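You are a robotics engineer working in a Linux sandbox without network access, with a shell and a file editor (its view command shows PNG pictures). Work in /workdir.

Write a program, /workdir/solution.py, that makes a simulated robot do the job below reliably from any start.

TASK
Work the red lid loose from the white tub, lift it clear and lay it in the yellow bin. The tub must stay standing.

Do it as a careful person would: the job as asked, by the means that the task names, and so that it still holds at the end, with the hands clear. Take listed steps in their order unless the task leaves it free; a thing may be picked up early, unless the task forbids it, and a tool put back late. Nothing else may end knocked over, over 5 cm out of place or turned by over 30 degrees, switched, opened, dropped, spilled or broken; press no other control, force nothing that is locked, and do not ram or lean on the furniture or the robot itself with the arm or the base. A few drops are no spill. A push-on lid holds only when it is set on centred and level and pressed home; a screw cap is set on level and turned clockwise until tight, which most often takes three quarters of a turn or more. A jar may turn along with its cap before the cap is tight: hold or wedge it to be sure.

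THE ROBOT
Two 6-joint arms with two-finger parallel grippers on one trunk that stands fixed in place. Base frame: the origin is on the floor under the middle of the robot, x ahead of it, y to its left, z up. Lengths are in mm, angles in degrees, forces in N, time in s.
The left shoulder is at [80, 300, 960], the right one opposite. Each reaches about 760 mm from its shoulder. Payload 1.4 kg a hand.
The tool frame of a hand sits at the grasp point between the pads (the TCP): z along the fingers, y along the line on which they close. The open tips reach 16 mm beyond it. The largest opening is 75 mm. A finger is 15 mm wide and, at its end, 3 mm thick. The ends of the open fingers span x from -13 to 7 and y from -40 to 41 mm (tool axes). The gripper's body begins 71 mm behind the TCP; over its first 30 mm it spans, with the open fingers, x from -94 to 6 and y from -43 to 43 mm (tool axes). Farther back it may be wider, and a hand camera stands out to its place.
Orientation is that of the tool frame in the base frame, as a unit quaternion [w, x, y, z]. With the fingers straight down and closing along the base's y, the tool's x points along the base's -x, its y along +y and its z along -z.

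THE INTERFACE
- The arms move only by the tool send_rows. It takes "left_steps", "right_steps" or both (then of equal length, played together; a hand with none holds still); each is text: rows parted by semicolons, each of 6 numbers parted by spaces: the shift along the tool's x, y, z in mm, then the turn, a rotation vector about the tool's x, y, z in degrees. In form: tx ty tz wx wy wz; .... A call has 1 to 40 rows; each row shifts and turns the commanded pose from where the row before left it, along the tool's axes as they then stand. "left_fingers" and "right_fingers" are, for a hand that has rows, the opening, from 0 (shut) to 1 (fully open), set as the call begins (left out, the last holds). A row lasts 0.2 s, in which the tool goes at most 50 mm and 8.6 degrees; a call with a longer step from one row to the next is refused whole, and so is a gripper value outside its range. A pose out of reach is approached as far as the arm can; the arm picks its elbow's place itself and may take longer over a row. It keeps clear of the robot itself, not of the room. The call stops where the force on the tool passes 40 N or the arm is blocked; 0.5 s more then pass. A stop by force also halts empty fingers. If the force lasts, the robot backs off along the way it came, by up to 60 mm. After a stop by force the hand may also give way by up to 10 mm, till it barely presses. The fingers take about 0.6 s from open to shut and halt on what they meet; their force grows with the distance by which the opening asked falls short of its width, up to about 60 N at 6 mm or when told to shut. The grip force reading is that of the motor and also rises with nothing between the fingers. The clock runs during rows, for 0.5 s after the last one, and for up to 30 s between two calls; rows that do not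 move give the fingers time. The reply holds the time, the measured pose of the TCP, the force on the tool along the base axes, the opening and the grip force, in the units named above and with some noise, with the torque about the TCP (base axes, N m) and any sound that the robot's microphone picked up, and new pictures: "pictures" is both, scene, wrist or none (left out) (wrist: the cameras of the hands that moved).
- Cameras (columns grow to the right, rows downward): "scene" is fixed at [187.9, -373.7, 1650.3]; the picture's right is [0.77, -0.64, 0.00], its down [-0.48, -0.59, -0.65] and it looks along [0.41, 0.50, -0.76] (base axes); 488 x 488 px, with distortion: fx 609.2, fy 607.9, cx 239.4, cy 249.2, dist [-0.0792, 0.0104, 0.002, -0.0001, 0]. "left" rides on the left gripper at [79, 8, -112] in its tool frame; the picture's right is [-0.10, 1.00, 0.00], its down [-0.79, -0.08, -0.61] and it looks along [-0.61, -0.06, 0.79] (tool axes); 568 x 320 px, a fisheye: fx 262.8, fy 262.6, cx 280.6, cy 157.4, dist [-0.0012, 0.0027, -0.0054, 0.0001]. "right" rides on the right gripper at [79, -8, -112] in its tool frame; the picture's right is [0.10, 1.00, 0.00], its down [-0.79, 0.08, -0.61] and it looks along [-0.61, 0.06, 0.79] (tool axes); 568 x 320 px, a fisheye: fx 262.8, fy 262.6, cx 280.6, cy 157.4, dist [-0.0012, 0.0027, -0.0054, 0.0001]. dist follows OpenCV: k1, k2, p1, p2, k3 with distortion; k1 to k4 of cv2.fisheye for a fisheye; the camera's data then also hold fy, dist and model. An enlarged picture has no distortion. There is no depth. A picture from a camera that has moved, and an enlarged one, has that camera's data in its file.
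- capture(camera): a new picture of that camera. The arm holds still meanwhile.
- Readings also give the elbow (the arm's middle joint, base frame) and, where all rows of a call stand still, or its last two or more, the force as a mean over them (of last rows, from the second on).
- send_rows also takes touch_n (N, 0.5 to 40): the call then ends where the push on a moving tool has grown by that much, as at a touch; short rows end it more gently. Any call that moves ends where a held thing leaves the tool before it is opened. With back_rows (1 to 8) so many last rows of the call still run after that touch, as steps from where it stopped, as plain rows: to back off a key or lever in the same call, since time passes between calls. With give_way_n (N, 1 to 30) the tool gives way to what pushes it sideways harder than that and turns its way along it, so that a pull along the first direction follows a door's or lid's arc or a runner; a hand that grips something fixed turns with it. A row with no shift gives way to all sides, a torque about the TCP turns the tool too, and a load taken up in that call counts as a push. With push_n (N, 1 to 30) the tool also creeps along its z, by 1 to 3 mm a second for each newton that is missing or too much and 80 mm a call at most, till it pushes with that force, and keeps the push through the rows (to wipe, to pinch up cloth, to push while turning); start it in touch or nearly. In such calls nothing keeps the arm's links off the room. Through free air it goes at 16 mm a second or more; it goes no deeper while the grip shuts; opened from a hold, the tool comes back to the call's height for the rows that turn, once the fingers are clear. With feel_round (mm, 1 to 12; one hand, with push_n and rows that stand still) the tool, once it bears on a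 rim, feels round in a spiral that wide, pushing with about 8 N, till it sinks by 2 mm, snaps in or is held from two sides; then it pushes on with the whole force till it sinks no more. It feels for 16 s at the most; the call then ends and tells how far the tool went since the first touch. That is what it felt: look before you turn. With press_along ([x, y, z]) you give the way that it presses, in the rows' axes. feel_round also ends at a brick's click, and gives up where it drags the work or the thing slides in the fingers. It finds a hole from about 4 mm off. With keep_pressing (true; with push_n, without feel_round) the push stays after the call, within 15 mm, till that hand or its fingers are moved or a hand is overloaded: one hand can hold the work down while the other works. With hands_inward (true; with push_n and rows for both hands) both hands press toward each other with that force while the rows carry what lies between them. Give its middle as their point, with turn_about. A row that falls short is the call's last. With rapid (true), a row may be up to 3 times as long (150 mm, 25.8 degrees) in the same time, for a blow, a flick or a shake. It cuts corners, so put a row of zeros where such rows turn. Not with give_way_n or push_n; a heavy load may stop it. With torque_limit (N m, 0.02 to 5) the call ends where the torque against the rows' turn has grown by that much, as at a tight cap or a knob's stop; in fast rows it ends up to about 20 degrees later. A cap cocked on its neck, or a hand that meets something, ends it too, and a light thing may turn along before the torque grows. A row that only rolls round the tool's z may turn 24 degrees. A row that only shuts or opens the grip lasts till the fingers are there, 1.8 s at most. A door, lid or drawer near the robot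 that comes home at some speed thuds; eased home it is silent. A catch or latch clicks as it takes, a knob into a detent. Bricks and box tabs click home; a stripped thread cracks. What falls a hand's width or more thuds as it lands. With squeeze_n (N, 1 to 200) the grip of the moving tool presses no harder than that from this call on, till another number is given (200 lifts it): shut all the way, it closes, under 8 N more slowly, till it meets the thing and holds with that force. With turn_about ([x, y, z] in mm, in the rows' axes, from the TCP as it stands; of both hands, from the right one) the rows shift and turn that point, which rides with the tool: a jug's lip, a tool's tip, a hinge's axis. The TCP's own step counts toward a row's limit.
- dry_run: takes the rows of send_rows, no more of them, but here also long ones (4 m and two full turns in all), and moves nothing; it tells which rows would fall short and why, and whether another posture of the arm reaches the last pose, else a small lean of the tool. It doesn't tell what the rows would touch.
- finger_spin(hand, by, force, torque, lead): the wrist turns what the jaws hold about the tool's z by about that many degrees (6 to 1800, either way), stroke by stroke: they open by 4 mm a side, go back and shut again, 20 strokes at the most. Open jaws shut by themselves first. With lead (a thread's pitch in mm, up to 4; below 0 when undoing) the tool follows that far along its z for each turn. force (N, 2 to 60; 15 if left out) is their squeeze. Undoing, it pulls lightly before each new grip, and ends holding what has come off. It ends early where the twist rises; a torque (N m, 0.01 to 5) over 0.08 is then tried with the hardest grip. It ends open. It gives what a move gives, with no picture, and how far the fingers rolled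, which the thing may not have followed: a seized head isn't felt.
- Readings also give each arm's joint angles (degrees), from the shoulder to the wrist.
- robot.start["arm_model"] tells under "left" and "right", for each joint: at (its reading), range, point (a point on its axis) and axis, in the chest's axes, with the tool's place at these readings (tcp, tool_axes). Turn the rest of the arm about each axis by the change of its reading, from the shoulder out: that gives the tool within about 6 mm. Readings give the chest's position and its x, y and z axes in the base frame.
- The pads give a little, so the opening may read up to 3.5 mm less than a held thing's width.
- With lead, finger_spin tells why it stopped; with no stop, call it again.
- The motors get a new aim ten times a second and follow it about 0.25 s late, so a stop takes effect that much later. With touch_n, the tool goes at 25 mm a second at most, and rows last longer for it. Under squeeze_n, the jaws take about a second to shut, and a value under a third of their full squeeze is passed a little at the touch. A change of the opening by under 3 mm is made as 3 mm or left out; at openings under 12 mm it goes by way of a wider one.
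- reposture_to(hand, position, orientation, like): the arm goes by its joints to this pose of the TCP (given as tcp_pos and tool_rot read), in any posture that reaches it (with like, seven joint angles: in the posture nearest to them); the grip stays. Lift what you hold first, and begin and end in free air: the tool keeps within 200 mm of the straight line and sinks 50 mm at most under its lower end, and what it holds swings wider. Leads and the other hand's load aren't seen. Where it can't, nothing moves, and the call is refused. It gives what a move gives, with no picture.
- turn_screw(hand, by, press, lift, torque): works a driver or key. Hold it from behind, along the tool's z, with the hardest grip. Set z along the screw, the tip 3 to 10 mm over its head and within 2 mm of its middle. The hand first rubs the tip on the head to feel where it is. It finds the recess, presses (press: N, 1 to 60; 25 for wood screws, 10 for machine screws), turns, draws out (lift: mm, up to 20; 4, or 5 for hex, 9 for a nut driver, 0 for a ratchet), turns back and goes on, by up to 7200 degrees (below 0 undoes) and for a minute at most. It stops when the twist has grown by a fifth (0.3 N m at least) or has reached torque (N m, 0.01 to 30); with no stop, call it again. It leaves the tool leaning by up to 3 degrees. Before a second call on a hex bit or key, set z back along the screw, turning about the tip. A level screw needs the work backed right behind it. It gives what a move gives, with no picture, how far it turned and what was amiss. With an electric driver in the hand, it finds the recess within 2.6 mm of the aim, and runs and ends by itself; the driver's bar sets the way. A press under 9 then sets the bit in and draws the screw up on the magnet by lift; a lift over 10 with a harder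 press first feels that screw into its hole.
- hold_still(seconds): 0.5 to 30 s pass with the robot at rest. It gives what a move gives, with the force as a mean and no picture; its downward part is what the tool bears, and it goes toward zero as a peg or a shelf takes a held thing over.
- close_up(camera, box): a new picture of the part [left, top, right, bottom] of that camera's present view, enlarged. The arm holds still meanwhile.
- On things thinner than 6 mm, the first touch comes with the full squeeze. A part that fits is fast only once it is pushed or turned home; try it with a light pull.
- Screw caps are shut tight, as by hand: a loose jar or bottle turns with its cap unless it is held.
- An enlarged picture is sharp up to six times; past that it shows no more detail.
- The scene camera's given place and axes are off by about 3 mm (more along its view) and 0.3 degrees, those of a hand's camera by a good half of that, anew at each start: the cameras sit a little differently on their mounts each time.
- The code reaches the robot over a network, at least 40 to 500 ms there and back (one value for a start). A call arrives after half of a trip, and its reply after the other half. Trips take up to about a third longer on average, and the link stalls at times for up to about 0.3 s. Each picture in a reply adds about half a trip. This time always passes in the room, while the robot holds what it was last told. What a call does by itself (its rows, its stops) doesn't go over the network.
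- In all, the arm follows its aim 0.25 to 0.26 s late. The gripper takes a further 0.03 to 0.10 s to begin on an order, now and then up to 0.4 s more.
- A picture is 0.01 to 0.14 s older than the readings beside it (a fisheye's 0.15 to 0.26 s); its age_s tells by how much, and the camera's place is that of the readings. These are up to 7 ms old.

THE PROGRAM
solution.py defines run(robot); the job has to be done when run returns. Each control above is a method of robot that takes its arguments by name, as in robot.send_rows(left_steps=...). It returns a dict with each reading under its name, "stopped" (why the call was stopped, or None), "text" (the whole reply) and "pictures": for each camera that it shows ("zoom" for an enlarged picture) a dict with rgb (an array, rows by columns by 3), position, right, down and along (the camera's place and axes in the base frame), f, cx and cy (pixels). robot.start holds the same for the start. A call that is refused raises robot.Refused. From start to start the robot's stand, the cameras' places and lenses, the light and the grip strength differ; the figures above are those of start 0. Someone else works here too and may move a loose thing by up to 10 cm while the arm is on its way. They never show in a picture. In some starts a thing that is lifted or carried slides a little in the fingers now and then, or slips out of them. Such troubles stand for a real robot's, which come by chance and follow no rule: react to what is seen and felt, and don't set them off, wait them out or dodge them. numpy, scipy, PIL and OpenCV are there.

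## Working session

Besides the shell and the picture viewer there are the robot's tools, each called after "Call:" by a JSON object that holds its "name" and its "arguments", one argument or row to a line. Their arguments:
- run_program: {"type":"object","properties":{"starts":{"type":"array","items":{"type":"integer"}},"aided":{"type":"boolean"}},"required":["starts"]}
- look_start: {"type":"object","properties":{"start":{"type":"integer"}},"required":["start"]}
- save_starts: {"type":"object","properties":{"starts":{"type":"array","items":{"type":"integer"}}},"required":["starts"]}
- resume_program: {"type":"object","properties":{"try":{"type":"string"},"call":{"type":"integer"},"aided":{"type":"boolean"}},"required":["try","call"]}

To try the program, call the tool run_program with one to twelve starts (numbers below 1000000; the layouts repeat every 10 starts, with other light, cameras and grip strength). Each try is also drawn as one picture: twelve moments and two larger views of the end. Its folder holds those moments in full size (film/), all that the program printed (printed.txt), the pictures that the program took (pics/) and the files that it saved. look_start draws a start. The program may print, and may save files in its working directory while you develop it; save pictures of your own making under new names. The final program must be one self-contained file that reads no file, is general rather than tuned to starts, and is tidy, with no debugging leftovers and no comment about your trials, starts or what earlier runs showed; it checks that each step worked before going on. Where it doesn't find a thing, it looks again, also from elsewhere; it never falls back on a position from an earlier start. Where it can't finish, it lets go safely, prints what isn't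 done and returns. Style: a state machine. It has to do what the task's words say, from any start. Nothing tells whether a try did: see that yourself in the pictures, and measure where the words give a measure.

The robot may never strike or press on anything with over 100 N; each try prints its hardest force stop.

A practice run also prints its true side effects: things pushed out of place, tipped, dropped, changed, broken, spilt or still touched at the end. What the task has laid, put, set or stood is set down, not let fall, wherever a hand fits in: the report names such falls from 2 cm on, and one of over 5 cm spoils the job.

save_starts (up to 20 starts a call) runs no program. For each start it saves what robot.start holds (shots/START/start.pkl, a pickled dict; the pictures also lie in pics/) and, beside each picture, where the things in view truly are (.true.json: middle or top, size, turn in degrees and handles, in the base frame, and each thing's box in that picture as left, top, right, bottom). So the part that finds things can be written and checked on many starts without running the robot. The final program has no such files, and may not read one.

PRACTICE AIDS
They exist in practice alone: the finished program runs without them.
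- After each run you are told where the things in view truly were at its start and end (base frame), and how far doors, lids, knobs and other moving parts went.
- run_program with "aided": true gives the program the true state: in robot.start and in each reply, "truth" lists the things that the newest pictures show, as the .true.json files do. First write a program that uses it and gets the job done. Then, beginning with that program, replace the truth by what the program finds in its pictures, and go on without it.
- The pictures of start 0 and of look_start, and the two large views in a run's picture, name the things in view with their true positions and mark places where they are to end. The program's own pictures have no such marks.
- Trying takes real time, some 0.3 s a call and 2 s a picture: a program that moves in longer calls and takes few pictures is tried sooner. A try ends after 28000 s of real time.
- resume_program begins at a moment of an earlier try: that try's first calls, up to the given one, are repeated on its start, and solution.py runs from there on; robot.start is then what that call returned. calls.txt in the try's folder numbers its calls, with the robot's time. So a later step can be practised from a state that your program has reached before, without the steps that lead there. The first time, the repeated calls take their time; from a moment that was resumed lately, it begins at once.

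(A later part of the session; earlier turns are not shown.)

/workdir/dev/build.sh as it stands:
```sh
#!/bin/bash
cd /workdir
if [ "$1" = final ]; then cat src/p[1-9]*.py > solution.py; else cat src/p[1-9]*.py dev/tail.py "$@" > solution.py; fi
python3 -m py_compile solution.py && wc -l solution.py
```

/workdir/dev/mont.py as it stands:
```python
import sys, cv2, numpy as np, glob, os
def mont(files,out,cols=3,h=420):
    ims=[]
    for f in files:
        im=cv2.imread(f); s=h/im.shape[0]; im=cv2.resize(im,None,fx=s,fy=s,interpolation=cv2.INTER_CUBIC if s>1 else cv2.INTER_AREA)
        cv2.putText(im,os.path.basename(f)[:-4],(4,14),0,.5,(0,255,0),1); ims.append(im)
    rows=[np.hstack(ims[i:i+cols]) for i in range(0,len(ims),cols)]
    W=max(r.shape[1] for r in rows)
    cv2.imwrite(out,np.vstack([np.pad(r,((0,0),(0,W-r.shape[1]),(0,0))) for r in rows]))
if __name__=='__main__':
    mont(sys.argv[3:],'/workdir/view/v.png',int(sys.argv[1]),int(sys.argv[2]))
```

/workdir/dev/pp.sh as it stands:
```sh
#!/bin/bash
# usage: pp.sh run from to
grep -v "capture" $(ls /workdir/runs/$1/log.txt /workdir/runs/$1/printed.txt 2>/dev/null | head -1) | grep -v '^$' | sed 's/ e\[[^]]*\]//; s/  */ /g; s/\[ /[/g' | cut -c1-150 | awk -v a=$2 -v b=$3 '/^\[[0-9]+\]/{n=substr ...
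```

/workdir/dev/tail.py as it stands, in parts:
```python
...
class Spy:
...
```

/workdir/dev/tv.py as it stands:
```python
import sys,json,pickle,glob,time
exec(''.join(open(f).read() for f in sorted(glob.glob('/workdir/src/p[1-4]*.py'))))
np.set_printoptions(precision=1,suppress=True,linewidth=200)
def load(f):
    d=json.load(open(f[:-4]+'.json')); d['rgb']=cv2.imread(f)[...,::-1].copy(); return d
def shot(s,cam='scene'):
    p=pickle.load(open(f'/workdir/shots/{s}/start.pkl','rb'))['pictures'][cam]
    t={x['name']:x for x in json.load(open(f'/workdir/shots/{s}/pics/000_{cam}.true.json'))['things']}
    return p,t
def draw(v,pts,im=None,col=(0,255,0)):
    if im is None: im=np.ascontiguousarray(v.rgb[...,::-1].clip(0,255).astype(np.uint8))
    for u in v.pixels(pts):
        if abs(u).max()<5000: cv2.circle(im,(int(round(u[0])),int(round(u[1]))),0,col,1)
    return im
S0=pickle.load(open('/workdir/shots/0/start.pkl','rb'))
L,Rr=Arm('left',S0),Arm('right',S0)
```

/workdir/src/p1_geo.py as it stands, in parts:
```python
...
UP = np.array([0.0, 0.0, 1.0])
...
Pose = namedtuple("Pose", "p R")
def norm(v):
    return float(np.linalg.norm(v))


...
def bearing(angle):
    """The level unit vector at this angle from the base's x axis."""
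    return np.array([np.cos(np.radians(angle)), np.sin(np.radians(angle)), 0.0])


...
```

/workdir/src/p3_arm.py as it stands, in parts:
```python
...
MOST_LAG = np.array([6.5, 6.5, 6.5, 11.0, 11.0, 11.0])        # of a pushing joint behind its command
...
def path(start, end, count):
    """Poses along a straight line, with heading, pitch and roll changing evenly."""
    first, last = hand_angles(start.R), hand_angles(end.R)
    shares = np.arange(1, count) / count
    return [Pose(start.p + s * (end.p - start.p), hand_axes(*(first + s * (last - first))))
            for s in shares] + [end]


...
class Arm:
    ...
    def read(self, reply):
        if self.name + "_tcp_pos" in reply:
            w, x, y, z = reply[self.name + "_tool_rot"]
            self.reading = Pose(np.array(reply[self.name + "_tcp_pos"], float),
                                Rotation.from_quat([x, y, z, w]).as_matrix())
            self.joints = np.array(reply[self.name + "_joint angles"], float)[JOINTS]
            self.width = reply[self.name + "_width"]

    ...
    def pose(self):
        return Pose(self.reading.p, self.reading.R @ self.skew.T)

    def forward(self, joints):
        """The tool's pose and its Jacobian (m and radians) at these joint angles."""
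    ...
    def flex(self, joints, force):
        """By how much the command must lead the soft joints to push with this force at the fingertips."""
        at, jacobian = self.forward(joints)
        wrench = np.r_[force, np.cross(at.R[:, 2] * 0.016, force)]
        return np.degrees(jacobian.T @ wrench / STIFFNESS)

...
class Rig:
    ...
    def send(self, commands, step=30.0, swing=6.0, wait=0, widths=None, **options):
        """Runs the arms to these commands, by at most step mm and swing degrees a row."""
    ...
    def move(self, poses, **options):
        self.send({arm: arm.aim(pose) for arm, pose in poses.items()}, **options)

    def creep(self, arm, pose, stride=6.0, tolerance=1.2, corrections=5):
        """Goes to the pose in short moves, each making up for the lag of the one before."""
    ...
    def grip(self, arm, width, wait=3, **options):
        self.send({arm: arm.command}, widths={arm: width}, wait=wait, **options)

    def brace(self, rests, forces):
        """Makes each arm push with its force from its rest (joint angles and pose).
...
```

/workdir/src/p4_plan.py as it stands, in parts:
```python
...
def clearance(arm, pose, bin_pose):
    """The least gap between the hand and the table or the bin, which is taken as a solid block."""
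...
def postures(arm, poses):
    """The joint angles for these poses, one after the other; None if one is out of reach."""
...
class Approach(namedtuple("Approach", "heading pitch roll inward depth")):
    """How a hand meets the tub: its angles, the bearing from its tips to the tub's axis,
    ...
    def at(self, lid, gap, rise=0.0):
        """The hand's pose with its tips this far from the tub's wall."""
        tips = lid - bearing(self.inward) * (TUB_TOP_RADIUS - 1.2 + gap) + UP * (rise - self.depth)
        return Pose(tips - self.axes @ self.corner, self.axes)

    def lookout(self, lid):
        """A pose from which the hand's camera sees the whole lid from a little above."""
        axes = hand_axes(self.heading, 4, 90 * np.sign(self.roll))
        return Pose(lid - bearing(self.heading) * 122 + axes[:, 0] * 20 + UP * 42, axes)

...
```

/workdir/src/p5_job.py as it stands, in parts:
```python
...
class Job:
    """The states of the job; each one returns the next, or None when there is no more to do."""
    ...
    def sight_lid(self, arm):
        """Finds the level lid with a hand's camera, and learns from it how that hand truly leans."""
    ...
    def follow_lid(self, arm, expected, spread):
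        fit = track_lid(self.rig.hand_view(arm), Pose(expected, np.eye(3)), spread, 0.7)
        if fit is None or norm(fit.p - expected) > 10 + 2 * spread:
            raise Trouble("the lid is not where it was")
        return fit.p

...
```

```bash
cd /workdir; cat > dev/x5_base.py <<'E'
import contextlib
def mk(heading,slant,lean,depth,pitch=0):
    lead=np.sin(np.radians(lean))+np.sin(np.radians(pitch))*np.cos(np.radians(slant))
    return Approach(heading,pitch,-90-np.degrees(np.arcsin(lead/np.sin(np.radians(slant)))),heading-slant,depth)
OUT=[]
def begin(robot,start):
    z=pickle.load(open(f'/workdir/shots/{start}/start.pkl','rb'))
    r=Spy(robot)
    for k in('arm_model','chest position','chest axes'): r.start[k]=z[k]
    job=Job(r); job.r0=job.right.reading
    job.L=job.sight_lid(job.left); job.L=job.sight_lid(job.left); job.first=True
    return job
def tubz(job): return job.rig.robot.truth['stock tub']['centre'][2]-850
def attempt(job,pry,N,pinch_in=80,wmax=40,up=.12,w0=0,step=4.5):
    rig=job.rig; left,right=job.left,job.right; lid=job.L
    if job.first:
        rig.creep(left,path(pry.lookout(lid),pry.at(lid,22),2)[0],stride=30,tolerance=5); lid=job.follow_lid(left,lid,6); job.first=False
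    rig.grip(left,w0,wait=1)
    rig.creep(left,pry.at(lid,18),stride=25,tolerance=2)
    lid=job.L=job.follow_lid(left,lid,3)
    rig.creep(left,pry.at(lid,0))
    rests={arm:(arm.joints,arm.reading) for arm in rig.arms}
    across=bearing(pry.inward+180+np.clip((pinch_in-pry.inward-180)/2,-15,15)); rig.popped=False
    for f in (4,N): rig.brace(rests,{left:f*(up*UP-across),right:f*(across-(up+.03)*UP)})
    lag=[np.abs(a.flex(rests[a][0],across*N)/MOST_LAG).max() for a in rig.arms]
    zs=[];ls=[];ts=[]; w=max(4,w0); p0=left.pose.p
    while w<wmax and not rig.popped:
        w+=step; rig.grip(left,w,wait=1); zs.append(left.pose.p[2]-lid[2]); ls.append(w-left.width); ts.append(tubz(job))
    OUT.append(f"{np.array(pry)} N{N} {'POP' if rig.popped else 'no'} w{left.width} ex{max(lag):.1f} z {zs[0]:.0f}>{zs[-1]:.0f} lag {' '.join('%d'%round(10*x) for x in ls)} tub {' '.join('%d'%x for x in ts)}")
    if not rig.popped:
        rig.send({left:rests[left][1],right:job.r0},step=15,swing=5)
        rig.move({left:pry.at(lid,18)},step=10)
    return rig.popped
def run(robot):
    with open('log.txt','w') as f, contextlib.redirect_stdout(f):
        job=begin(robot,START)
        try:
            for c,N,*k in CONF:
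                if attempt(job,c,N,**(k[0] if k else {})): break
        except Trouble as e: OUT.append(str(e))
    print('\n'.join(OUT))
E
cat > dev/x5.py <<'E'
START=3
CONF=[(mk(-65,28,9.7,17),8),(mk(-65,28,6.5,17),8),(mk(-65,20,7,17),8),(mk(-65,14,6,15),8),(mk(-65,34,9.7,17),8),(mk(-65,28,13,14),8),(mk(-65,20,9.7,14),8)]
E
dev/build.sh dev/x5_base.py dev/x5.py
```

```text
1060 solution.py
```

Call:
{"name": "resume_program", "arguments": {
  "try": "031_start3",
  "call": 21,
  "aided": true
}}

```text
start 3: the program ran to its end; ended at 250 s after 176 calls; force stops 0; side effects: stock tub is still touched; stock tub/cap is still touched; lining piece is still touched; picture: runs/032_start3/film.png
truly, at the start (base frame, mm): stock tub middle [650.0, 100.0, 850.0], turned 90.0 degrees; stock tub lid middle [650.0, 100.0, 898.0], turned 90.0 degrees; dispatch bin middle [690.0, -170.0, 840.0], turned 90.0 degrees; cut lining piece middle [709.0, 411.0, 800.0], its own corners [[855.0, 264.0, 800.0], [836.0, 564.0, 800.0], [573.0, 554.0, 800.0], [591.0, 254.0, 800.0]], 100% lying open; top thread cupboard drawer middle [671.0, 350.0, 630.0], slid to 0.0 (shut 0.0, open 308.0); impulse sealer cord middle [748.0, -552.0, 895.0]
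truly, at the end (base frame, mm): stock tub middle [645.0, 114.0, 859.0], turned 92.0 degrees; stock tub lid middle [643.0, 111.0, 907.0], turned 91.0 degrees; dispatch bin middle [690.0, -170.0, 840.0], turned 90.0 degrees; cut lining piece middle [709.0, 418.0, 800.0], its own corners [[848.0, 266.0, 800.0], [842.0, 566.0, 800.0], [578.0, 566.0, 800.0], [585.0, 266.0, 800.0]], 100% lying open; top thread cupboard drawer middle [671.0, 350.0, 630.0], slid to 0.0 (shut 0.0, open 308.0)
truly, parts that move: top thread cupboard drawer slides from 0 (shut) to 308 (open) mm: 0 at the start, 0 to 0 on the way, 0 at the end
[ -65.    0. -111.  -93.   17.] N8 no w39.8 ex0.6 z -20>-22 lag 2 -1 7 -1 -4 4 3 2 tub 1 1 1 1 1 1 3 5
[ -65.    0. -104.  -93.   17.] N8 no w39.6 ex0.6 z -19>-23 lag 4 1 -2 4 3 -1 5 4 tub 2 2 2 2 2 3 3 5
[ -65.     0.  -110.9  -85.    17. ] N8 no w39.6 ex0.6 z -19>-23 lag 2 -1 7 4 0 -1 8 4 tub 2 2 2 2 3 4 5 6
[ -65.     0.  -115.6  -79.    15. ] N8 no w39.6 ex0.7 z -19>-20 lag 4 1 -2 6 5 4 5 4 tub 2 1 2 1 2 2 5 8
[ -65.     0.  -107.5  -99.    17. ] N8 no w40.0 ex0.6 z -24>-26 lag 2 -1 5 1 -2 4 3 0 tub 2 2 2 2 1 2 3 4
[ -65.     0.  -118.6  -93.    14. ] N8 no w38.9 ex0.6 z -21>-18 lag 2 -1 7 4 -2 9 10 11 tub 2 1 1 1 1 3 6 8
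[ -65.     0.  -119.5  -85.    14. ] N8 no w39.6 ex0.6 z -20>-17 lag 2 -1 7 4 0 2 3 4 tub 1 1 2 2 2 3 6 9
```

```bash
cd /workdir; cat > dev/t6.py <<'E'
exec(open('/workdir/dev/tv.py').read())
def mk(heading,slant,lean,depth,pitch=0):
    lead=np.sin(np.radians(lean))+np.sin(np.radians(pitch))*np.cos(np.radians(slant))
    return Approach(heading,pitch,-90-np.degrees(np.arcsin(lead/np.sin(np.radians(slant)))),heading-slant,depth)
for T in [(600,100),(650,50),(650,100),(650,150)]:
    lid=np.array([*T,897.5]); B=Pose(np.array([T[0]+40,T[1]-270,800.]),np.eye(3))
    for h in(-65,-75,-85):
      for p in(0,-5,-10):
        a=mk(h,25,10,16,p); J=postures(L,[a.lookout(lid),a.at(lid,0)])
        if J is None: print(T,h,p,None); continue
        print(T,h,p,'roll %.0f'%a.roll,J[1].round().astype(int),'gap %.0f'%clearance(L,a.at(lid,0),B),'flex10',L.flex(J[1],bearing(a.inward)*10))
E
python3 dev/t6.py | awk 'NR<=9||(NR>18&&NR<=27)'; python3 - <<'E'
import json,numpy as np
np.set_printoptions(precision=1,suppress=True,linewidth=200)
for s in (2,3,4,6,7):
    for l in open(f'/workdir/runs/028_start{s}/joints.jsonl'):
        d=json.loads(l)
        if d['who'][0]=='brace' and np.abs(d['lag']).max()>7: print(s,d['n'],d['arm'][0],np.array(d['q']),'lag',np.array(d['lag']),'e %.0f'%np.linalg.norm(d['e']))
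E
grep -h STOP runs/028_start6/printed.txt | cut -c1-200
```

```text
(600, 100) -65 0 roll -114 [ -5  70  83 -63  20 114] gap 5 flex10 [ 3.9  0.1  0.1 -0.1 -2.3 -0.4]
(600, 100) -65 -5 roll -103 [ -5  75  78 -78  20 117] gap 10 flex10 [ 3.9  0.1  0.1 -0.2 -2.4 -0.4]
(600, 100) -65 -10 None
(600, 100) -75 0 roll -114 [ -5  78  64 -52  10 114] gap 5 flex10 [ 4.1  0.2  0.3 -0.3 -2.3 -0.4]
(600, 100) -75 -5 None
(600, 100) -75 -10 None
(600, 100) -85 0 None
(600, 100) -85 -5 None
(600, 100) -85 -10 None
(650, 100) -65 0 roll -114 [ -5  79  61 -50  20 114] gap 5 flex10 [ 4.3  0.   0.1 -0.1 -2.3 -0.4]
(650, 100) -65 -5 roll -103 [ -5  85  54 -64  21 116] gap 10 flex10 [ 4.3  0.   0.1 -0.2 -2.4 -0.4]
(650, 100) -65 -10 None
(650, 100) -75 0 roll -114 [ -5  98  19 -28  10 114] gap 5 flex10 [ 4.4  0.1  0.1 -0.3 -2.3 -0.4]
(650, 100) -75 -5 None
(650, 100) -75 -10 None
(650, 100) -85 0 None
(650, 100) -85 -5 None
(650, 100) -85 -10 None
2 36 r [ 23.6  58.  101.8 -73.9  62.  -87.3] lag [  4.6  -0.4   2.2   2.2 -10.3   0.6] e 84
3 36 r [ 29.6  60.9  93.5 -67.8  72.7 -84.3] lag [  4.8  -0.6   2.7   1.9 -11.4   0.8] e 92
4 33 r [ 32.6  53.7 109.8 -77.9  71.7 -91.1] lag [ 3.9 -0.2  1.3  3.1 -9.5  0.8] e 73
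6 35 r [ 25.7  57.  102.2 -73.   71.7 -92.4] lag [  5.   -0.8   3.5   1.8 -13.9   1. ] e 100
6 81 r [ 25.2  57.2 101.  -71.4  62.6 -91.9] lag [ 4.5 -0.4  1.8  2.6 -9.3  0.4] e 80
6 127 r [ 24.5  63.7  84.5 -61.4  70.5 -92.9] lag [  5.6  -1.5   5.5   1.1 -15.1   0.7] e 117
7 36 r [ 28.2  60.7  93.  -64.   67.3 -88.3] lag [  4.7  -0.6   2.2   1.7 -10.7   0.9] e 89
     STOP stopped in row 15 (right hand): the arm was blocked; the commanded pose is now the measured one
     STOP stopped in row 2 (right hand): the held thing left the tool; the commanded pose is now the measured one
     STOP stopped in row 17 (right hand): the arm was blocked (hand on something outside); the commanded pose is now the measured one
```

```bash
cd /workdir; cat > dev/x5.py <<'E'
START=3
K=dict(wmax=48)
CONF=[(mk(-65,28,9.7,11),10,K),(mk(-65,34,12,11),10,K),(mk(-65,28,12,11,-3),10,K),(mk(-65,20,9,11,-3),10,K),(mk(-65,14,8,11,-4),10,K),(mk(-65,28,7,11),10,K)]
E
dev/build.sh dev/x5_base.py dev/x5.py
```

```text
1061 solution.py
```

Call:
{"name": "resume_program", "arguments": {
  "try": "031_start3",
  "call": 21,
  "aided": true
}}

```text
start 3: the program ran to its end; ended at 119 s after 75 calls; force stops 0; side effects: stock tub is still touched; stock tub/cap is still touched; lining piece is still touched; picture: runs/033_start3/film.png
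truly, at the start (base frame, mm): stock tub middle [650.0, 100.0, 850.0], turned 90.0 degrees; stock tub lid middle [650.0, 100.0, 898.0], turned 90.0 degrees; dispatch bin middle [690.0, -170.0, 840.0], turned 90.0 degrees; cut lining piece middle [709.0, 411.0, 800.0], its own corners [[855.0, 264.0, 800.0], [836.0, 564.0, 800.0], [573.0, 554.0, 800.0], [591.0, 254.0, 800.0]], 100% lying open; top thread cupboard drawer middle [671.0, 350.0, 630.0], slid to 0.0 (shut 0.0, open 308.0); impulse sealer cord middle [748.0, -552.0, 895.0]
truly, at the end (base frame, mm): stock tub middle [646.0, 105.0, 855.0], turned 93.0 degrees; stock tub lid middle [645.0, 105.0, 904.0], turned 92.0 degrees; dispatch bin middle [690.0, -170.0, 840.0], turned 90.0 degrees; cut lining piece middle [709.0, 411.0, 800.0], its own corners [[856.0, 266.0, 800.0], [834.0, 566.0, 800.0], [571.0, 551.0, 800.0], [594.0, 252.0, 800.0]], 100% lying open; top thread cupboard drawer middle [671.0, 350.0, 630.0], slid to 0.0 (shut 0.0, open 308.0)
truly, parts that move: top thread cupboard drawer slides from 0 (shut) to 308 (open) mm: 0 at the start, 0 to 0 on the way, 0 at the end
[ -65.    0. -111.  -93.   11.] N10 no w48.1 ex0.8 z -13>-17 lag 2 -1 3 1 -2 6 5 7 8 9 tub 0 0 1 2 3 2 4 5 8 11
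[ -65.     0.  -111.8  -99.    11. ] N10 no w48.5 ex0.7 z -13>-17 lag 9 8 9 8 5 2 -1 2 -1 5 tub 2 1 2 2 3 2 1 1 1 1
[ -65.    -3.  -110.1  -93.    11. ] N10 POP w39.3 ex0.8 z -22>-22 lag 2 -1 7 4 0 -1 10 7 tub 1 1 1 1 1 1 3 5
```

```bash
cd /workdir; ls runs/033_start3; dev/pp.sh 033_start3 36 60 | grep -v " r p" | cut -c1-120
```

```text
calls.txt
film
film.png
joints.jsonl
log.txt
pics
printed.txt
solution.py
[36] 68s brace<attempt l p[658.3 184.8 883.9] a[-65.8 0.1 -111.8] F[4. 3.8 -1. ] w0.0 g41
 T tub [650 105 852] t2 y90 lid [649 104 900] t2 y90
[37] 71s brace<attempt l p[656.7 182.3 884.1] a[-66.5 0.1 -112. ] F[3.7 7.7 -0.8] w0.0 g42
 T lid [649 104 899] t2 y90
[38] 72s grip<attempt l p[657. 182.7 884. ] a[-66.5 -0. -112. ] F[-8.5 7.7 3.5] w7.6 g0
 T tub [649 105 852] t1 y91 lid [649 104 899] t1 y91
[39] 74s grip<attempt l p[657.3 183.1 882. ] a[-66.3 0.3 -111.7] F[5.7 8.9 -2.6] w12.2 g0
 T tub [649 105 851] t1 y91
[40] 75s grip<attempt l p[657. 183.4 880.7] a[-66.5 0.3 -112.2] F[-4.8 9.4 1.4] w16.6 g0
 T tub [649 105 852] t1 y91
[41] 76s grip<attempt l p[657. 183.4 879.9] a[-66.3 0.3 -112.3] F[3. 8.9 -1. ] w21.2 g0
 T tub [649 105 852] t2 y91 lid [648 104 900] t2 y91
[42] 77s grip<attempt l p[657.1 184.2 878.4] a[-66.1 0.4 -112.5] F[-2.7 8.4 0.9] w26.0 g0
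 T tub [649 106 853] t2 y91 lid [648 104 901] t2 y91
[43] 79s grip<attempt l p[657.4 184.6 878.4] a[-66. 0.3 -112.6] F[-4.3 8. 2.2] w30.8 g0
 T tub [648 106 852] t2 y92 lid [648 104 900] t2 y91
[44] 80s grip<attempt l p[657. 184.2 877.2] a[-66. 0.6 -112. ] F[1. 8.3 -0.9] w35.6 g0
 T tub [648 105 851] t1 y92 lid [647 105 899] t1 y92
[45] 81s grip<attempt l p[657.1 184.3 877.7] a[-66. 0.4 -112. ] F[2.7 9.7 -1.6] w39.8 g0
 T tub [647 105 851] t1 y92
[46] 82s grip<attempt l p[657.5 184.4 879.1] a[-66.1 0.3 -111.8] F[1.3 8.8 -1. ] w44.6 g0
 T lid [647 105 898] t1 y92
[47] 84s grip<attempt l p[657.8 184.5 880. ] a[-66. 0.3 -111.5] F[1.5 9.3 -1.3] w48.5 g0
 T tub [647 104 851] t1 y92 lid [646 105 898] t1 y92
[48] 86s attempt<_run_code l p[660.5 189.1 879.9] a[-65.1 0.3 -112.3] F[2.3 -0.3 -1.7] w48.5 g0
 T tub [647 104 850] t0 y92 lid [647 104 898] t0 y92
[49] 87s move<attempt l p[662.4 204. 885. ] a[-65.1 0.3 -112.1] F[-7.7 -0.8 4.5] w48.5 g0
[50] 88s grip<attempt l p[662.5 204. 885. ] a[-65. 0.2 -111.8] F[-5.2 -1.4 2.9] w0.0 g37
 T tub [647 104 851] t0 y92
[51] 89s creep<attempt l p[655.7 207.3 881.5] a[-64.9 -1.6 -110.5] F[0.5 -1.4 1.5] w0.0 g37
[52] 90s creep<attempt l p[654.5 208.6 880.8] a[-65.2 -1.8 -109.8] F[-7.3 -1.3 2.4] w0.0 g38
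[53] 92s creep<attempt l p[654.2 205.7 881.6] a[-65.3 -1.9 -109.7] F[6.5 1.5 -2.3] w0.0 g37
 T lid [647 104 898] t1 y92
[54] 93s creep<attempt l p[654.5 208.2 879.9] a[-64.9 -1.8 -109.6] F[1.8 -0.1 0.9] w0.0 g38
 T tub [647 104 851] t1 y92
[55] 94s creep<attempt l p[654.1 207.3 878.1] a[-64.9 -1.7 -109.9] F[2.7 0.4 -0.1] w0.0 g38
[56] 95s creep<attempt l p[654.4 207.3 877.2] a[-65. -1.4 -110.4] F[-8. -1. 3.] w0.0 g38
 track_lid [648.1 110.2 894.1] t1 rot[0.2 -1.2 0. ] cost 8.6 mis 0.27 seen 0.60
[58] 96s creep<attempt l p[651.8 201.2 871.5] a[-64.7 -1.4 -111.1] F[6.1 1.4 -2.4] w0.0 g37
[59] 98s creep<attempt l p[651.2 195.4 875.7] a[-65.3 -1.5 -110.2] F[-5.5 0.4 1.3] w0.0 g38
[60] 99s creep<attempt l p[647.5 191.5 870.2] a[-64.9 -1.5 -110.7] F[4.8 0.7 -1.9] w0.0 g37
```

```bash
cd /workdir; ls runs/033_start3/film; python3 - <<'E'
import cv2,glob
f=sorted(glob.glob('/workdir/runs/033_start3/film/*.png'))[-1]
im=cv2.imread(f); print(im.shape)
im2=cv2.imread(sorted(glob.glob('/workdir/runs/031_start5/film/*.png'))[3]); im3=cv2.imread(sorted(glob.glob('/workdir/runs/031_start2/film/*.png'))[4])
import numpy as np
cv2.imwrite('/workdir/view/v.png',np.hstack([cv2.resize(i,(488,488)) for i in (im,im2,im3)]))
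E
```

```text
00_24s.png
01_34s.png
02_40s.png
03_51s.png
04_62s.png
05_68s.png
06_79s.png
07_84s.png
08_95s.png
09_106s.png
10_113s.png
11_119s.png
(400, 640, 3)
```

View /workdir/view/v.png

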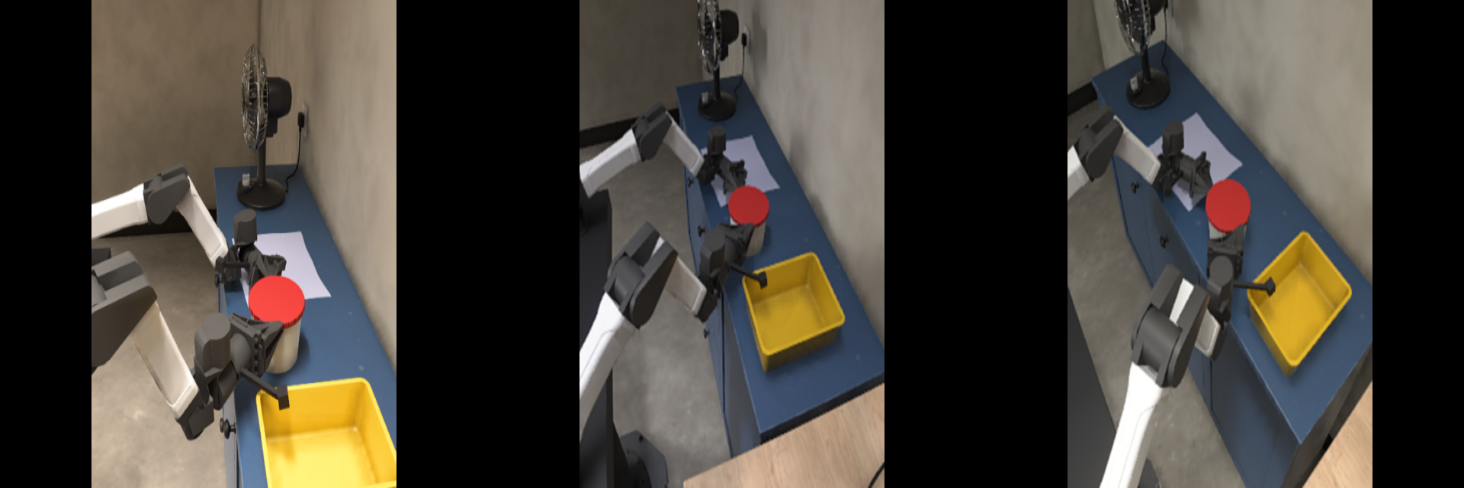

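```bash
cd /workdir; cat > dev/t7.py <<'E'
exec(open('/workdir/dev/tv.py').read())
def piv(a,joints):
    R, shift, out = np.eye(3), np.zeros(3), []
    for axle, pivot, angle in zip(a.axles, a.pivots, np.radians(joints - a.zero)):
        out.append((R @ pivot + shift,R@axle)); R = R @ cv2.Rodrigues(axle * angle)[0]; shift = out[-1][0] - R @ pivot
    return out
rows=[json.loads(l) for l in open('/workdir/runs/033_start3/joints.jsonl')]
for d in rows:
    if d['arm']=='left' and d['n'] in (16,37,53,56,60,66,70):
        q=np.array(d['q']); P=L.forward(q)[0]; o=piv(L,q)
        print(d['n'],q,'lag',np.array(d['lag']),'tcp',P.p,'j4',o[3][0],'j5',o[4][0],'j6',o[5][0],o[4][1])
print(L.low,L.high)
E
python3 dev/t7.py
```

```text
16 [ -5.1  79.6  58.6 -47.8  18.  113. ] lag [ 3.6 -0.8  0.7 -0.8 -2.6 -0.7] tcp [647.5 181.  881.7] j4 [545.7 343.3 865.1] j5 [619.7 350.  904.2] j6 [633.3 317.5 864.6] [0. 0. 1.]
37 [ -5.1  81.4  53.6 -43.5  18.  113. ] lag [ 3.7 -0.7  0.9 -1.7 -3.2 -0.2] tcp [656.8 181.9 883.7] j4 [554.7 344.1 868.8] j5 [629.4 350.9 906.4] j6 [642.2 318.3 866.6] [0. 0. 1.]
53 [ -7.4  83.3  53.3 -51.5  16.9 116.8] lag [-0.1 -0.   0.3 -0.8  0.3 -0. ] tcp [654.  205.1 881.2] j4 [550.  363.6 854.2] j5 [619.7 372.8 899.9] j6 [637.5 341.  861.4] [-0.1 -0.   1. ]
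56 [ -7.6  83.4  53.7 -50.6  17.1 116.4] lag [-0.1 -0.2  0.1 -1.5  0.5  0.8] tcp [654.3 207.2 876.6] j4 [548.6 365.2 851.9] j5 [619.4 374.7 895.8] j6 [636.5 342.9 857. ] [-0.1 -0.   1. ]
60 [ -6.1  82.5  57.8 -54.1  18.6 116.8] lag [ 0.3 -0.4  0.1 -1.3  0.7  0.6] tcp [647.5 191.6 870.2] j4 [541.6 351.4 844.4] j5 [612.4 359.1 888.8] j6 [629.7 327.3 850.1] [-0.1 -0.   1. ]
66 [ -5.5  82.7  56.8 -53.9  18.1 116.4] lag [ 1.3 -0.2  0.2 -0.9 -0.8  0.5] tcp [646.6 185.3 872.6] j4 [544.3 346.6 846.4] j5 [614.7 353.5 891.4] j6 [631.8 321.4 852.9] [-0.1 -0.   1. ]
70 [ -5.3  82.7  56.9 -54.6  17.7 116.8] lag [ 3.5 -0.7  0.8 -1.2 -2.4 -0.1] tcp [644.6 183.1 873.4] j4 [544.2 344.9 846. ] j5 [614.2 351.5 891.8] j6 [631.3 319.3 853.4] [-0.1 -0.   1. ]
[-148.  -88.    2.  -88.    2. -118.] [173. 118. 175.  88. 178. 118.]
```

```bash
cd /workdir; python3 - <<'E'
s=open('dev/x5_base.py').read()
s=s.replace("step=4.5):","step=4.5,extra=0):").replace("    lag=[np.abs","""    r1=right.reading.p
    if extra: rig.brace({left:rests[left]},{left:(N+extra)*(up*UP-across)})
    moved=right.reading.p-r1
    lag=[np.abs""").replace("ex{max(lag):.1f}","ex{max(lag):.1f} mv{moved}")
open('dev/x5_base.py','w').write(s)
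E
cat > dev/x5.py <<'E'
START=3
MOST_LAG=np.array([9,9,9,11.5,11.5,11.5])
K=dict(wmax=44,up=.22)
CONF=[(mk(-65,28,10.5,14),8,dict(K,extra=4)),(mk(-65,28,10.5,14),10,dict(K,extra=4)),(mk(-65,28,10.5,14),13,dict(K,extra=4))]
E
dev/build.sh dev/x5_base.py dev/x5.py; grep -n "capture.*take_rim" runs/031_start5/printed.txt | head -2
```

```text
1065 solution.py
35:[19] capture {'camera': 'right'} hand_view<take_rim
```

Call:
{"name": "resume_program", "arguments": {
  "try": "031_start3",
  "call": 21,
  "aided": true
}}

```text
start 3: the program ran to its end; ended at 60 s after 29 calls; force stops 0; side effects: stock tub is still touched; stock tub/cap is still touched; picture: runs/034_start3/film.png
truly, at the start (base frame, mm): stock tub middle [650.0, 100.0, 850.0], turned 90.0 degrees; stock tub lid middle [650.0, 100.0, 898.0], turned 90.0 degrees; dispatch bin middle [690.0, -170.0, 840.0], turned 90.0 degrees; cut lining piece middle [709.0, 411.0, 800.0], its own corners [[855.0, 264.0, 800.0], [836.0, 564.0, 800.0], [573.0, 554.0, 800.0], [591.0, 254.0, 800.0]], 100% lying open; top thread cupboard drawer middle [671.0, 350.0, 630.0], slid to 0.0 (shut 0.0, open 308.0); impulse sealer cord middle [748.0, -552.0, 895.0]
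truly, at the end (base frame, mm): stock tub middle [650.0, 101.0, 854.0], turned 91.0 degrees; stock tub lid middle [650.0, 100.0, 904.0], turned 91.0 degrees; dispatch bin middle [690.0, -170.0, 840.0], turned 90.0 degrees; cut lining piece middle [709.0, 411.0, 800.0], its own corners [[855.0, 264.0, 800.0], [836.0, 564.0, 800.0], [573.0, 554.0, 800.0], [591.0, 254.0, 800.0]], 100% lying open; top thread cupboard drawer middle [671.0, 350.0, 630.0], slid to 0.0 (shut 0.0, open 308.0)
truly, parts that move: top thread cupboard drawer slides from 0 (shut) to 308 (open) mm: 0 at the start, 0 to 0 on the way, 0 at the end
[ -65.     0.  -112.8  -93.    14. ] N8 POP w40.0 ex0.6 mv[ 0.1 -0.2 -0.1] z -18>-19 lag 4 1 -2 6 5 4 3 0 tub 0 0 0 1 1 1 4 4
```

```bash
cd /workdir; cat > dev/x5.py <<'E'
START=3
MOST_LAG=np.array([9,9,9,11.5,11.5,11.5])
K=dict(wmax=44,up=.18)
CONF=[(mk(-65,28,10.5,14),12,dict(K,extra=6))]*2
E
dev/build.sh dev/x5_base.py dev/x5.py
```

```text
1065 solution.py
```

Call:
{"name": "resume_program", "arguments": {
  "try": "031_start3",
  "call": 21,
  "aided": true
}}

```text
start 3: the program ran to its end; ended at 58 s after 27 calls; force stops 0; side effects: stock tub is still touched; stock tub/cap is still touched; picture: runs/035_start3/film.png
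truly, at the start (base frame, mm): stock tub middle [650.0, 100.0, 850.0], turned 90.0 degrees; stock tub lid middle [650.0, 100.0, 898.0], turned 90.0 degrees; dispatch bin middle [690.0, -170.0, 840.0], turned 90.0 degrees; cut lining piece middle [709.0, 411.0, 800.0], its own corners [[855.0, 264.0, 800.0], [836.0, 564.0, 800.0], [573.0, 554.0, 800.0], [591.0, 254.0, 800.0]], 100% lying open; top thread cupboard drawer middle [671.0, 350.0, 630.0], slid to 0.0 (shut 0.0, open 308.0); impulse sealer cord middle [748.0, -552.0, 895.0]
truly, at the end (base frame, mm): stock tub middle [653.0, 98.0, 852.0], turned 92.0 degrees; stock tub lid middle [652.0, 97.0, 901.0], turned 91.0 degrees; dispatch bin middle [690.0, -170.0, 840.0], turned 90.0 degrees; cut lining piece middle [709.0, 411.0, 800.0], its own corners [[855.0, 264.0, 800.0], [836.0, 564.0, 800.0], [573.0, 554.0, 800.0], [591.0, 254.0, 800.0]], 100% lying open; top thread cupboard drawer middle [671.0, 350.0, 630.0], slid to 0.0 (shut 0.0, open 308.0)
truly, parts that move: top thread cupboard drawer slides from 0 (shut) to 308 (open) mm: 0 at the start, 0 to 0 on the way, 0 at the end
[ -65.     0.  -112.8  -93.    14. ] N12 POP w35.4 ex0.9 mv[ 0.4 -0.8  0.1] z -19>-20 lag 2 -1 7 6 5 2 1 tub 0 0 0 0 1 1 2
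```

```bash
cd /workdir; sed -i 's/START=3/START=5/' dev/x5.py; dev/build.sh dev/x5_base.py dev/x5.py
```

```text
1065 solution.py
```

Call:
{"name": "resume_program", "arguments": {
  "try": "031_start5",
  "call": 19,
  "aided": true
}}

```text
start 5: the program ran to its end; ended at 86 s after 57 calls; force stops 0; side effects: stock tub is still touched; stock tub/cap is still touched; picture: runs/036_start5/film.png
truly, at the start (base frame, mm): stock tub middle [650.0, 150.0, 850.0], turned 90.0 degrees; stock tub lid middle [650.0, 150.0, 898.0], turned 90.0 degrees; dispatch bin middle [690.0, -120.0, 840.0], turned 90.0 degrees; cut lining piece middle [709.0, 461.0, 800.0], its own corners [[855.0, 314.0, 800.0], [836.0, 614.0, 800.0], [573.0, 604.0, 800.0], [591.0, 304.0, 800.0]], 100% lying open; top thread cupboard drawer middle [671.0, 400.0, 630.0], slid to 0.0 (shut 0.0, open 308.0); impulse sealer cord middle [748.0, -502.0, 895.0]; impulse sealer middle [480.0, -730.0, 925.0], turned 90.0 degrees
truly, at the end (base frame, mm): stock tub middle [648.0, 150.0, 850.0], turned 97.0 degrees; stock tub lid middle [648.0, 150.0, 898.0], turned 97.0 degrees; dispatch bin middle [690.0, -120.0, 840.0], turned 90.0 degrees; cut lining piece middle [709.0, 461.0, 800.0], its own corners [[855.0, 314.0, 800.0], [836.0, 614.0, 800.0], [573.0, 604.0, 800.0], [591.0, 304.0, 800.0]], 100% lying open; top thread cupboard drawer middle [671.0, 400.0, 630.0], slid to 0.0 (shut 0.0, open 308.0)
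truly, parts that move: top thread cupboard drawer slides from 0 (shut) to 308 (open) mm: 0 at the start, 0 to 0 on the way, 0 at the end
[ -65.     0.  -112.8  -93.    14. ] N12 no w44.5 ex0.8 mv[ 0.  -0.3 -0.6] z -12>-11 lag 5 12 8 15 7 2 -2 1 0 tub 2 2 3 3 3 3 1 1 0
[ -65.     0.  -112.8  -93.    14. ] N12 no w44.1 ex0.8 mv[ 0.2 -0.2  0.1] z -13>-15 lag 5 12 8 11 3 2 -2 5 4 tub 1 2 2 2 1 3 3 1 0
```

```bash
cd /workdir; python3 - <<'E'
s=open('dev/x5_base.py').read()
s=s.replace("extra=0):","extra=0,zoom=()):").replace("        w+=step; rig.grip(left,w,wait=1);","        if len(zs) in zoom: rig.robot.close_up(camera='left',box=[225,80,335,165])\n        w+=step; rig.grip(left,w,wait=1);")
open('dev/x5_base.py','w').write(s)
E
cat > dev/x5.py <<'E'
START=5
MOST_LAG=np.array([9,9,9,11.5,11.5,11.5])
K=dict(wmax=38,up=.18)
CONF=[(mk(-65,28,10.5,14),12,dict(K,extra=6,zoom=(0,2,3,4,5,6)))]
E
dev/build.sh dev/x5_base.py dev/x5.py
```

```text
1066 solution.py
```

Call:
{"name": "resume_program", "arguments": {
  "try": "031_start5",
  "call": 19,
  "aided": true
}}

```text
start 5: the program ran to its end; ended at 39 s after 20 calls; force stops 0; side effects: stock tub is still touched; stock tub/cap is still touched; picture: runs/037_start5/film.png
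truly, at the start (base frame, mm): stock tub middle [650.0, 150.0, 850.0], turned 90.0 degrees; stock tub lid middle [650.0, 150.0, 898.0], turned 90.0 degrees; dispatch bin middle [690.0, -120.0, 840.0], turned 90.0 degrees; cut lining piece middle [709.0, 461.0, 800.0], its own corners [[855.0, 314.0, 800.0], [836.0, 614.0, 800.0], [573.0, 604.0, 800.0], [591.0, 304.0, 800.0]], 100% lying open; top thread cupboard drawer middle [671.0, 400.0, 630.0], slid to 0.0 (shut 0.0, open 308.0); impulse sealer cord middle [748.0, -502.0, 895.0]; impulse sealer middle [480.0, -730.0, 925.0], turned 90.0 degrees
truly, at the end (base frame, mm): stock tub middle [652.0, 151.0, 851.0], turned 92.0 degrees; stock tub lid middle [653.0, 151.0, 900.0], turned 91.0 degrees; dispatch bin middle [690.0, -120.0, 840.0], turned 90.0 degrees; cut lining piece middle [709.0, 461.0, 800.0], its own corners [[855.0, 314.0, 800.0], [836.0, 614.0, 800.0], [573.0, 604.0, 800.0], [591.0, 304.0, 800.0]], 100% lying open; top thread cupboard drawer middle [671.0, 400.0, 630.0], slid to 0.0 (shut 0.0, open 308.0)
truly, parts that move: top thread cupboard drawer slides from 0 (shut) to 308 (open) mm: 0 at the start, 0 to 0 on the way, 0 at the end
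[ -65.     0.  -112.8  -93.    14. ] N12 POP w12.9 ex0.8 mv[ 0.8 -1.3 -0.3] z -13>-12 lag 5 1 tub 1 1
```

```bash
cd /workdir; python3 dev/mont.py 3 380 $(ls runs/037_start5/pics/*zoom*.png); dev/pp.sh 037_start5 12 40 | grep -v " r p" | cut -c1-110
```

```text
[12] 28s creep<attempt l p[634.9 233.4 891.3] a[-65.1 -0.1 -112.5] F[1.3 1.3 -2.8] w0.0 g42
 T lid [651 154 898] t0 y90
[13] 28s creep<attempt l p[635.3 233.1 891. ] a[-65. -0.1 -112.6] F[6.2 1.8 -4.1] w0.0 g42
 T lid [652 154 898] t0 y90
[14] 29s creep<attempt l p[635.4 233. 890.3] a[-65. 0.3 -113.2] F[5.9 2.1 -4.2] w0.0 g42
[15] 31s brace<attempt l p[634.3 231. 890. ] a[-65.3 0.3 -113.6] F[-5.7 2.6 1. ] w0.0 g42
 T tub [652 155 850] t0 y90
[16] 34s brace<attempt l p[633.8 227. 891.4] a[-65.9 0. -113.4] F[2.7 11.6 -3. ] w0.0 g42
 T tub [651 155 851] t1 y90 lid [652 154 899] t1 y90
[17] 36s brace<attempt l p[634.2 222.7 895.1] a[-66.4 -0.3 -113.3] F[0. 14.3 -1.4] w0.0 g42
 T tub [652 155 853] t2 y90 lid [653 153 900] t2 y90
[18] close_up {'camera': 'left', 'box': [225, 80, 335, 165]} attempt<_run_code
[19] 38s grip<attempt l p[634.2 222.3 893.6] a[-66.5 0. -112.7] F[1.6 14.7 -2.4] w8.0 g0
 T tub [652 153 851] t1 y91 lid [653 151 899] t1 y91
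[20] 39s grip<attempt l p[633.6 221.8 894.4] a[-66.4 -0.3 -112.9] F[2.6 14.4 -1.4] w12.9 g0
 | heard: pop
 T tub [652 151 851] t1 y92 lid [653 151 900] t2 y91
```

View /workdir/view/v.png

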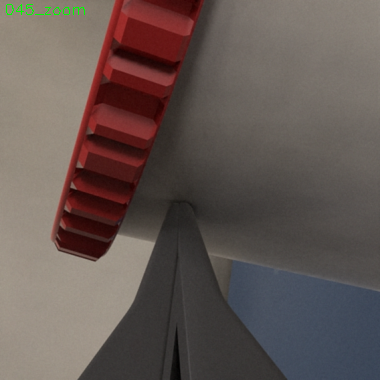

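```bash
cd /workdir; for r in 036_start5 035_start3; do dev/pp.sh $r 1 22 | grep -v " r p" | grep -v "^ T" | cut -c1-100 | tail -n 17; echo; done
```

```text
[6] 22s grip<attempt l p[601.7 254.7 922.4] a[-65.4 1.8 -101.4] F[-4.8 -0.9 3. ] w0.0 g42
[7] 23s creep<attempt l p[619.6 251.5 909.1] a[-65.5 0.8 -106.6] F[-1.8 0.1 0.8] w0.0 g42
[8] 24s creep<attempt l p[637.7 248.8 890.8] a[-65.2 -0.1 -112.4] F[-7.5 -1.6 4.7] w0.0 g42
[9] 26s creep<attempt l p[635.3 250.8 886.8] a[-65.2 0.1 -113.4] F[4.6 1.2 -3.2] w0.0 g42
[10] 26s creep<attempt l p[635. 250.6 889.6] a[-65.1 -0.2 -113.1] F[1.7 -0.3 -2.2] w0.0 g42
 track_lid [634.3 154. 907. ] t1 rot[-0.1 -0.6 0. ] cost 3.9 mis 0.20 seen 0.64
[12] 28s creep<attempt l p[635.4 244.5 890.2] a[-65.2 -0.2 -113.2] F[5.7 1.6 -3.8] w0.0 g41
[13] 28s creep<attempt l p[635.8 238.8 891.6] a[-65.2 -0. -112.4] F[7. 2.5 -2.7] w0.0 g41
[14] 30s creep<attempt l p[635. 233.6 889.9] a[-65.2 -0.2 -113.2] F[6.1 1.8 -4. ] w0.0 g42
[15] 30s creep<attempt l p[635.8 234.7 892.6] a[-64.9 0.2 -112.4] F[9.9 2.2 -5.9] w0.0 g42
[16] 32s creep<attempt l p[636.6 234.5 891.6] a[-65.1 -0.4 -112.8] F[-10. -1.6 5. ] w0.0 g41
[17] 33s creep<attempt l p[636.1 233.2 886.7] a[-64.9 0.1 -113. ] F[5.4 1.7 -3.3] w0.0 g42
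[18] 34s creep<attempt l p[635.4 234.6 887.7] a[-65.2 0.2 -113.7] F[7.1 1. -4.4] w0.0 g42
[19] 34s creep<attempt l p[635.7 233.7 890.9] a[-64.8 0.1 -112.9] F[4.9 1.6 -3.9] w0.0 g42
[20] 36s brace<attempt l p[634.8 231.5 890.7] a[-65.2 -0.2 -113.2] F[-2.6 3.1 -0.2] w0.0 g42
[21] 40s brace<attempt l p[633.9 227.5 892.5] a[-65.8 -0.3 -113.1] F[4.1 10.9 -2.5] w0.0 g42
[22] 42s brace<attempt l p[633.6 224.7 895.8] a[-66.3 -0.4 -113.1] F[-5.8 13.1 0.8] w0.0 g41

[6] 29s grip<attempt l p[620.1 207.9 906.9] a[-65. 1.7 -101.1] F[-4.7 -1.5 3.2] w0.0 g42
[7] 30s creep<attempt l p[635.9 206.2 890.6] a[-65. 0.8 -107.1] F[-7.2 -0.7 2.4] w0.0 g41
[8] 32s creep<attempt l p[651. 203.3 876.4] a[-65.2 0.1 -112.9] F[-11.2 -1.1 6.2] w0.0 g42
 track_lid [650.7 107.1 893.2] t1 rot[0.5 -0.5 0. ] cost 4.4 mis 0.19 seen 0.65
[10] 34s creep<attempt l p[651.2 196.8 875.3] a[-65.1 0.1 -113. ] F[11.1 0.9 -6.9] w0.0 g41
[11] 35s creep<attempt l p[651.5 191.6 874. ] a[-65. 0.3 -113.4] F[3.4 0.1 -2.2] w0.0 g42
[12] 36s creep<attempt l p[651.7 186.3 875.1] a[-65.1 0.1 -113.4] F[0.6 0.1 -1.7] w0.0 g42
[13] 37s creep<attempt l p[652.7 187.9 877.9] a[-64.9 -0.3 -111.8] F[-6. -0.3 0.5] w0.0 g42
[14] 38s creep<attempt l p[652.1 186.6 874.7] a[-65.1 0.3 -113.2] F[9.3 1.7 -6.5] w0.0 g41
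[15] 39s creep<attempt l p[652.1 187.6 875.4] a[-65. 0.1 -113.5] F[2.5 0. -2. ] w0.0 g41
[16] 40s creep<attempt l p[650.9 186.7 875.5] a[-64.9 0.1 -113.1] F[7.7 0.3 -3.8] w0.0 g41
[17] 42s creep<attempt l p[651.6 188. 872.2] a[-65.1 0.1 -113.7] F[-12.1 -1.3 6.4] w0.0 g42
[18] 44s brace<attempt l p[650. 183.7 871.9] a[-65.9 0.4 -113.9] F[-2.2 1.9 0.4] w0.0 g42
[19] 47s brace<attempt l p[648.9 180.7 872.6] a[-66.7 0.1 -113.7] F[5.6 10.9 -2.8] w0.0 g42
[20] 49s brace<attempt l p[648.1 177.7 873.1] a[-66.7 -0. -113.6] F[5.6 15.5 -3.2] w0.0 g41
[21] 51s grip<attempt l p[646.7 174.2 873.9] a[-67.5 -0.1 -113.6] F[3.3 13.8 -1.4] w8.3 g1
[22] 52s grip<attempt l p[646.3 173.3 874.1] a[-67.6 -0.1 -113.5] F[3.9 13.9 -2.7] w13.1 g0
```

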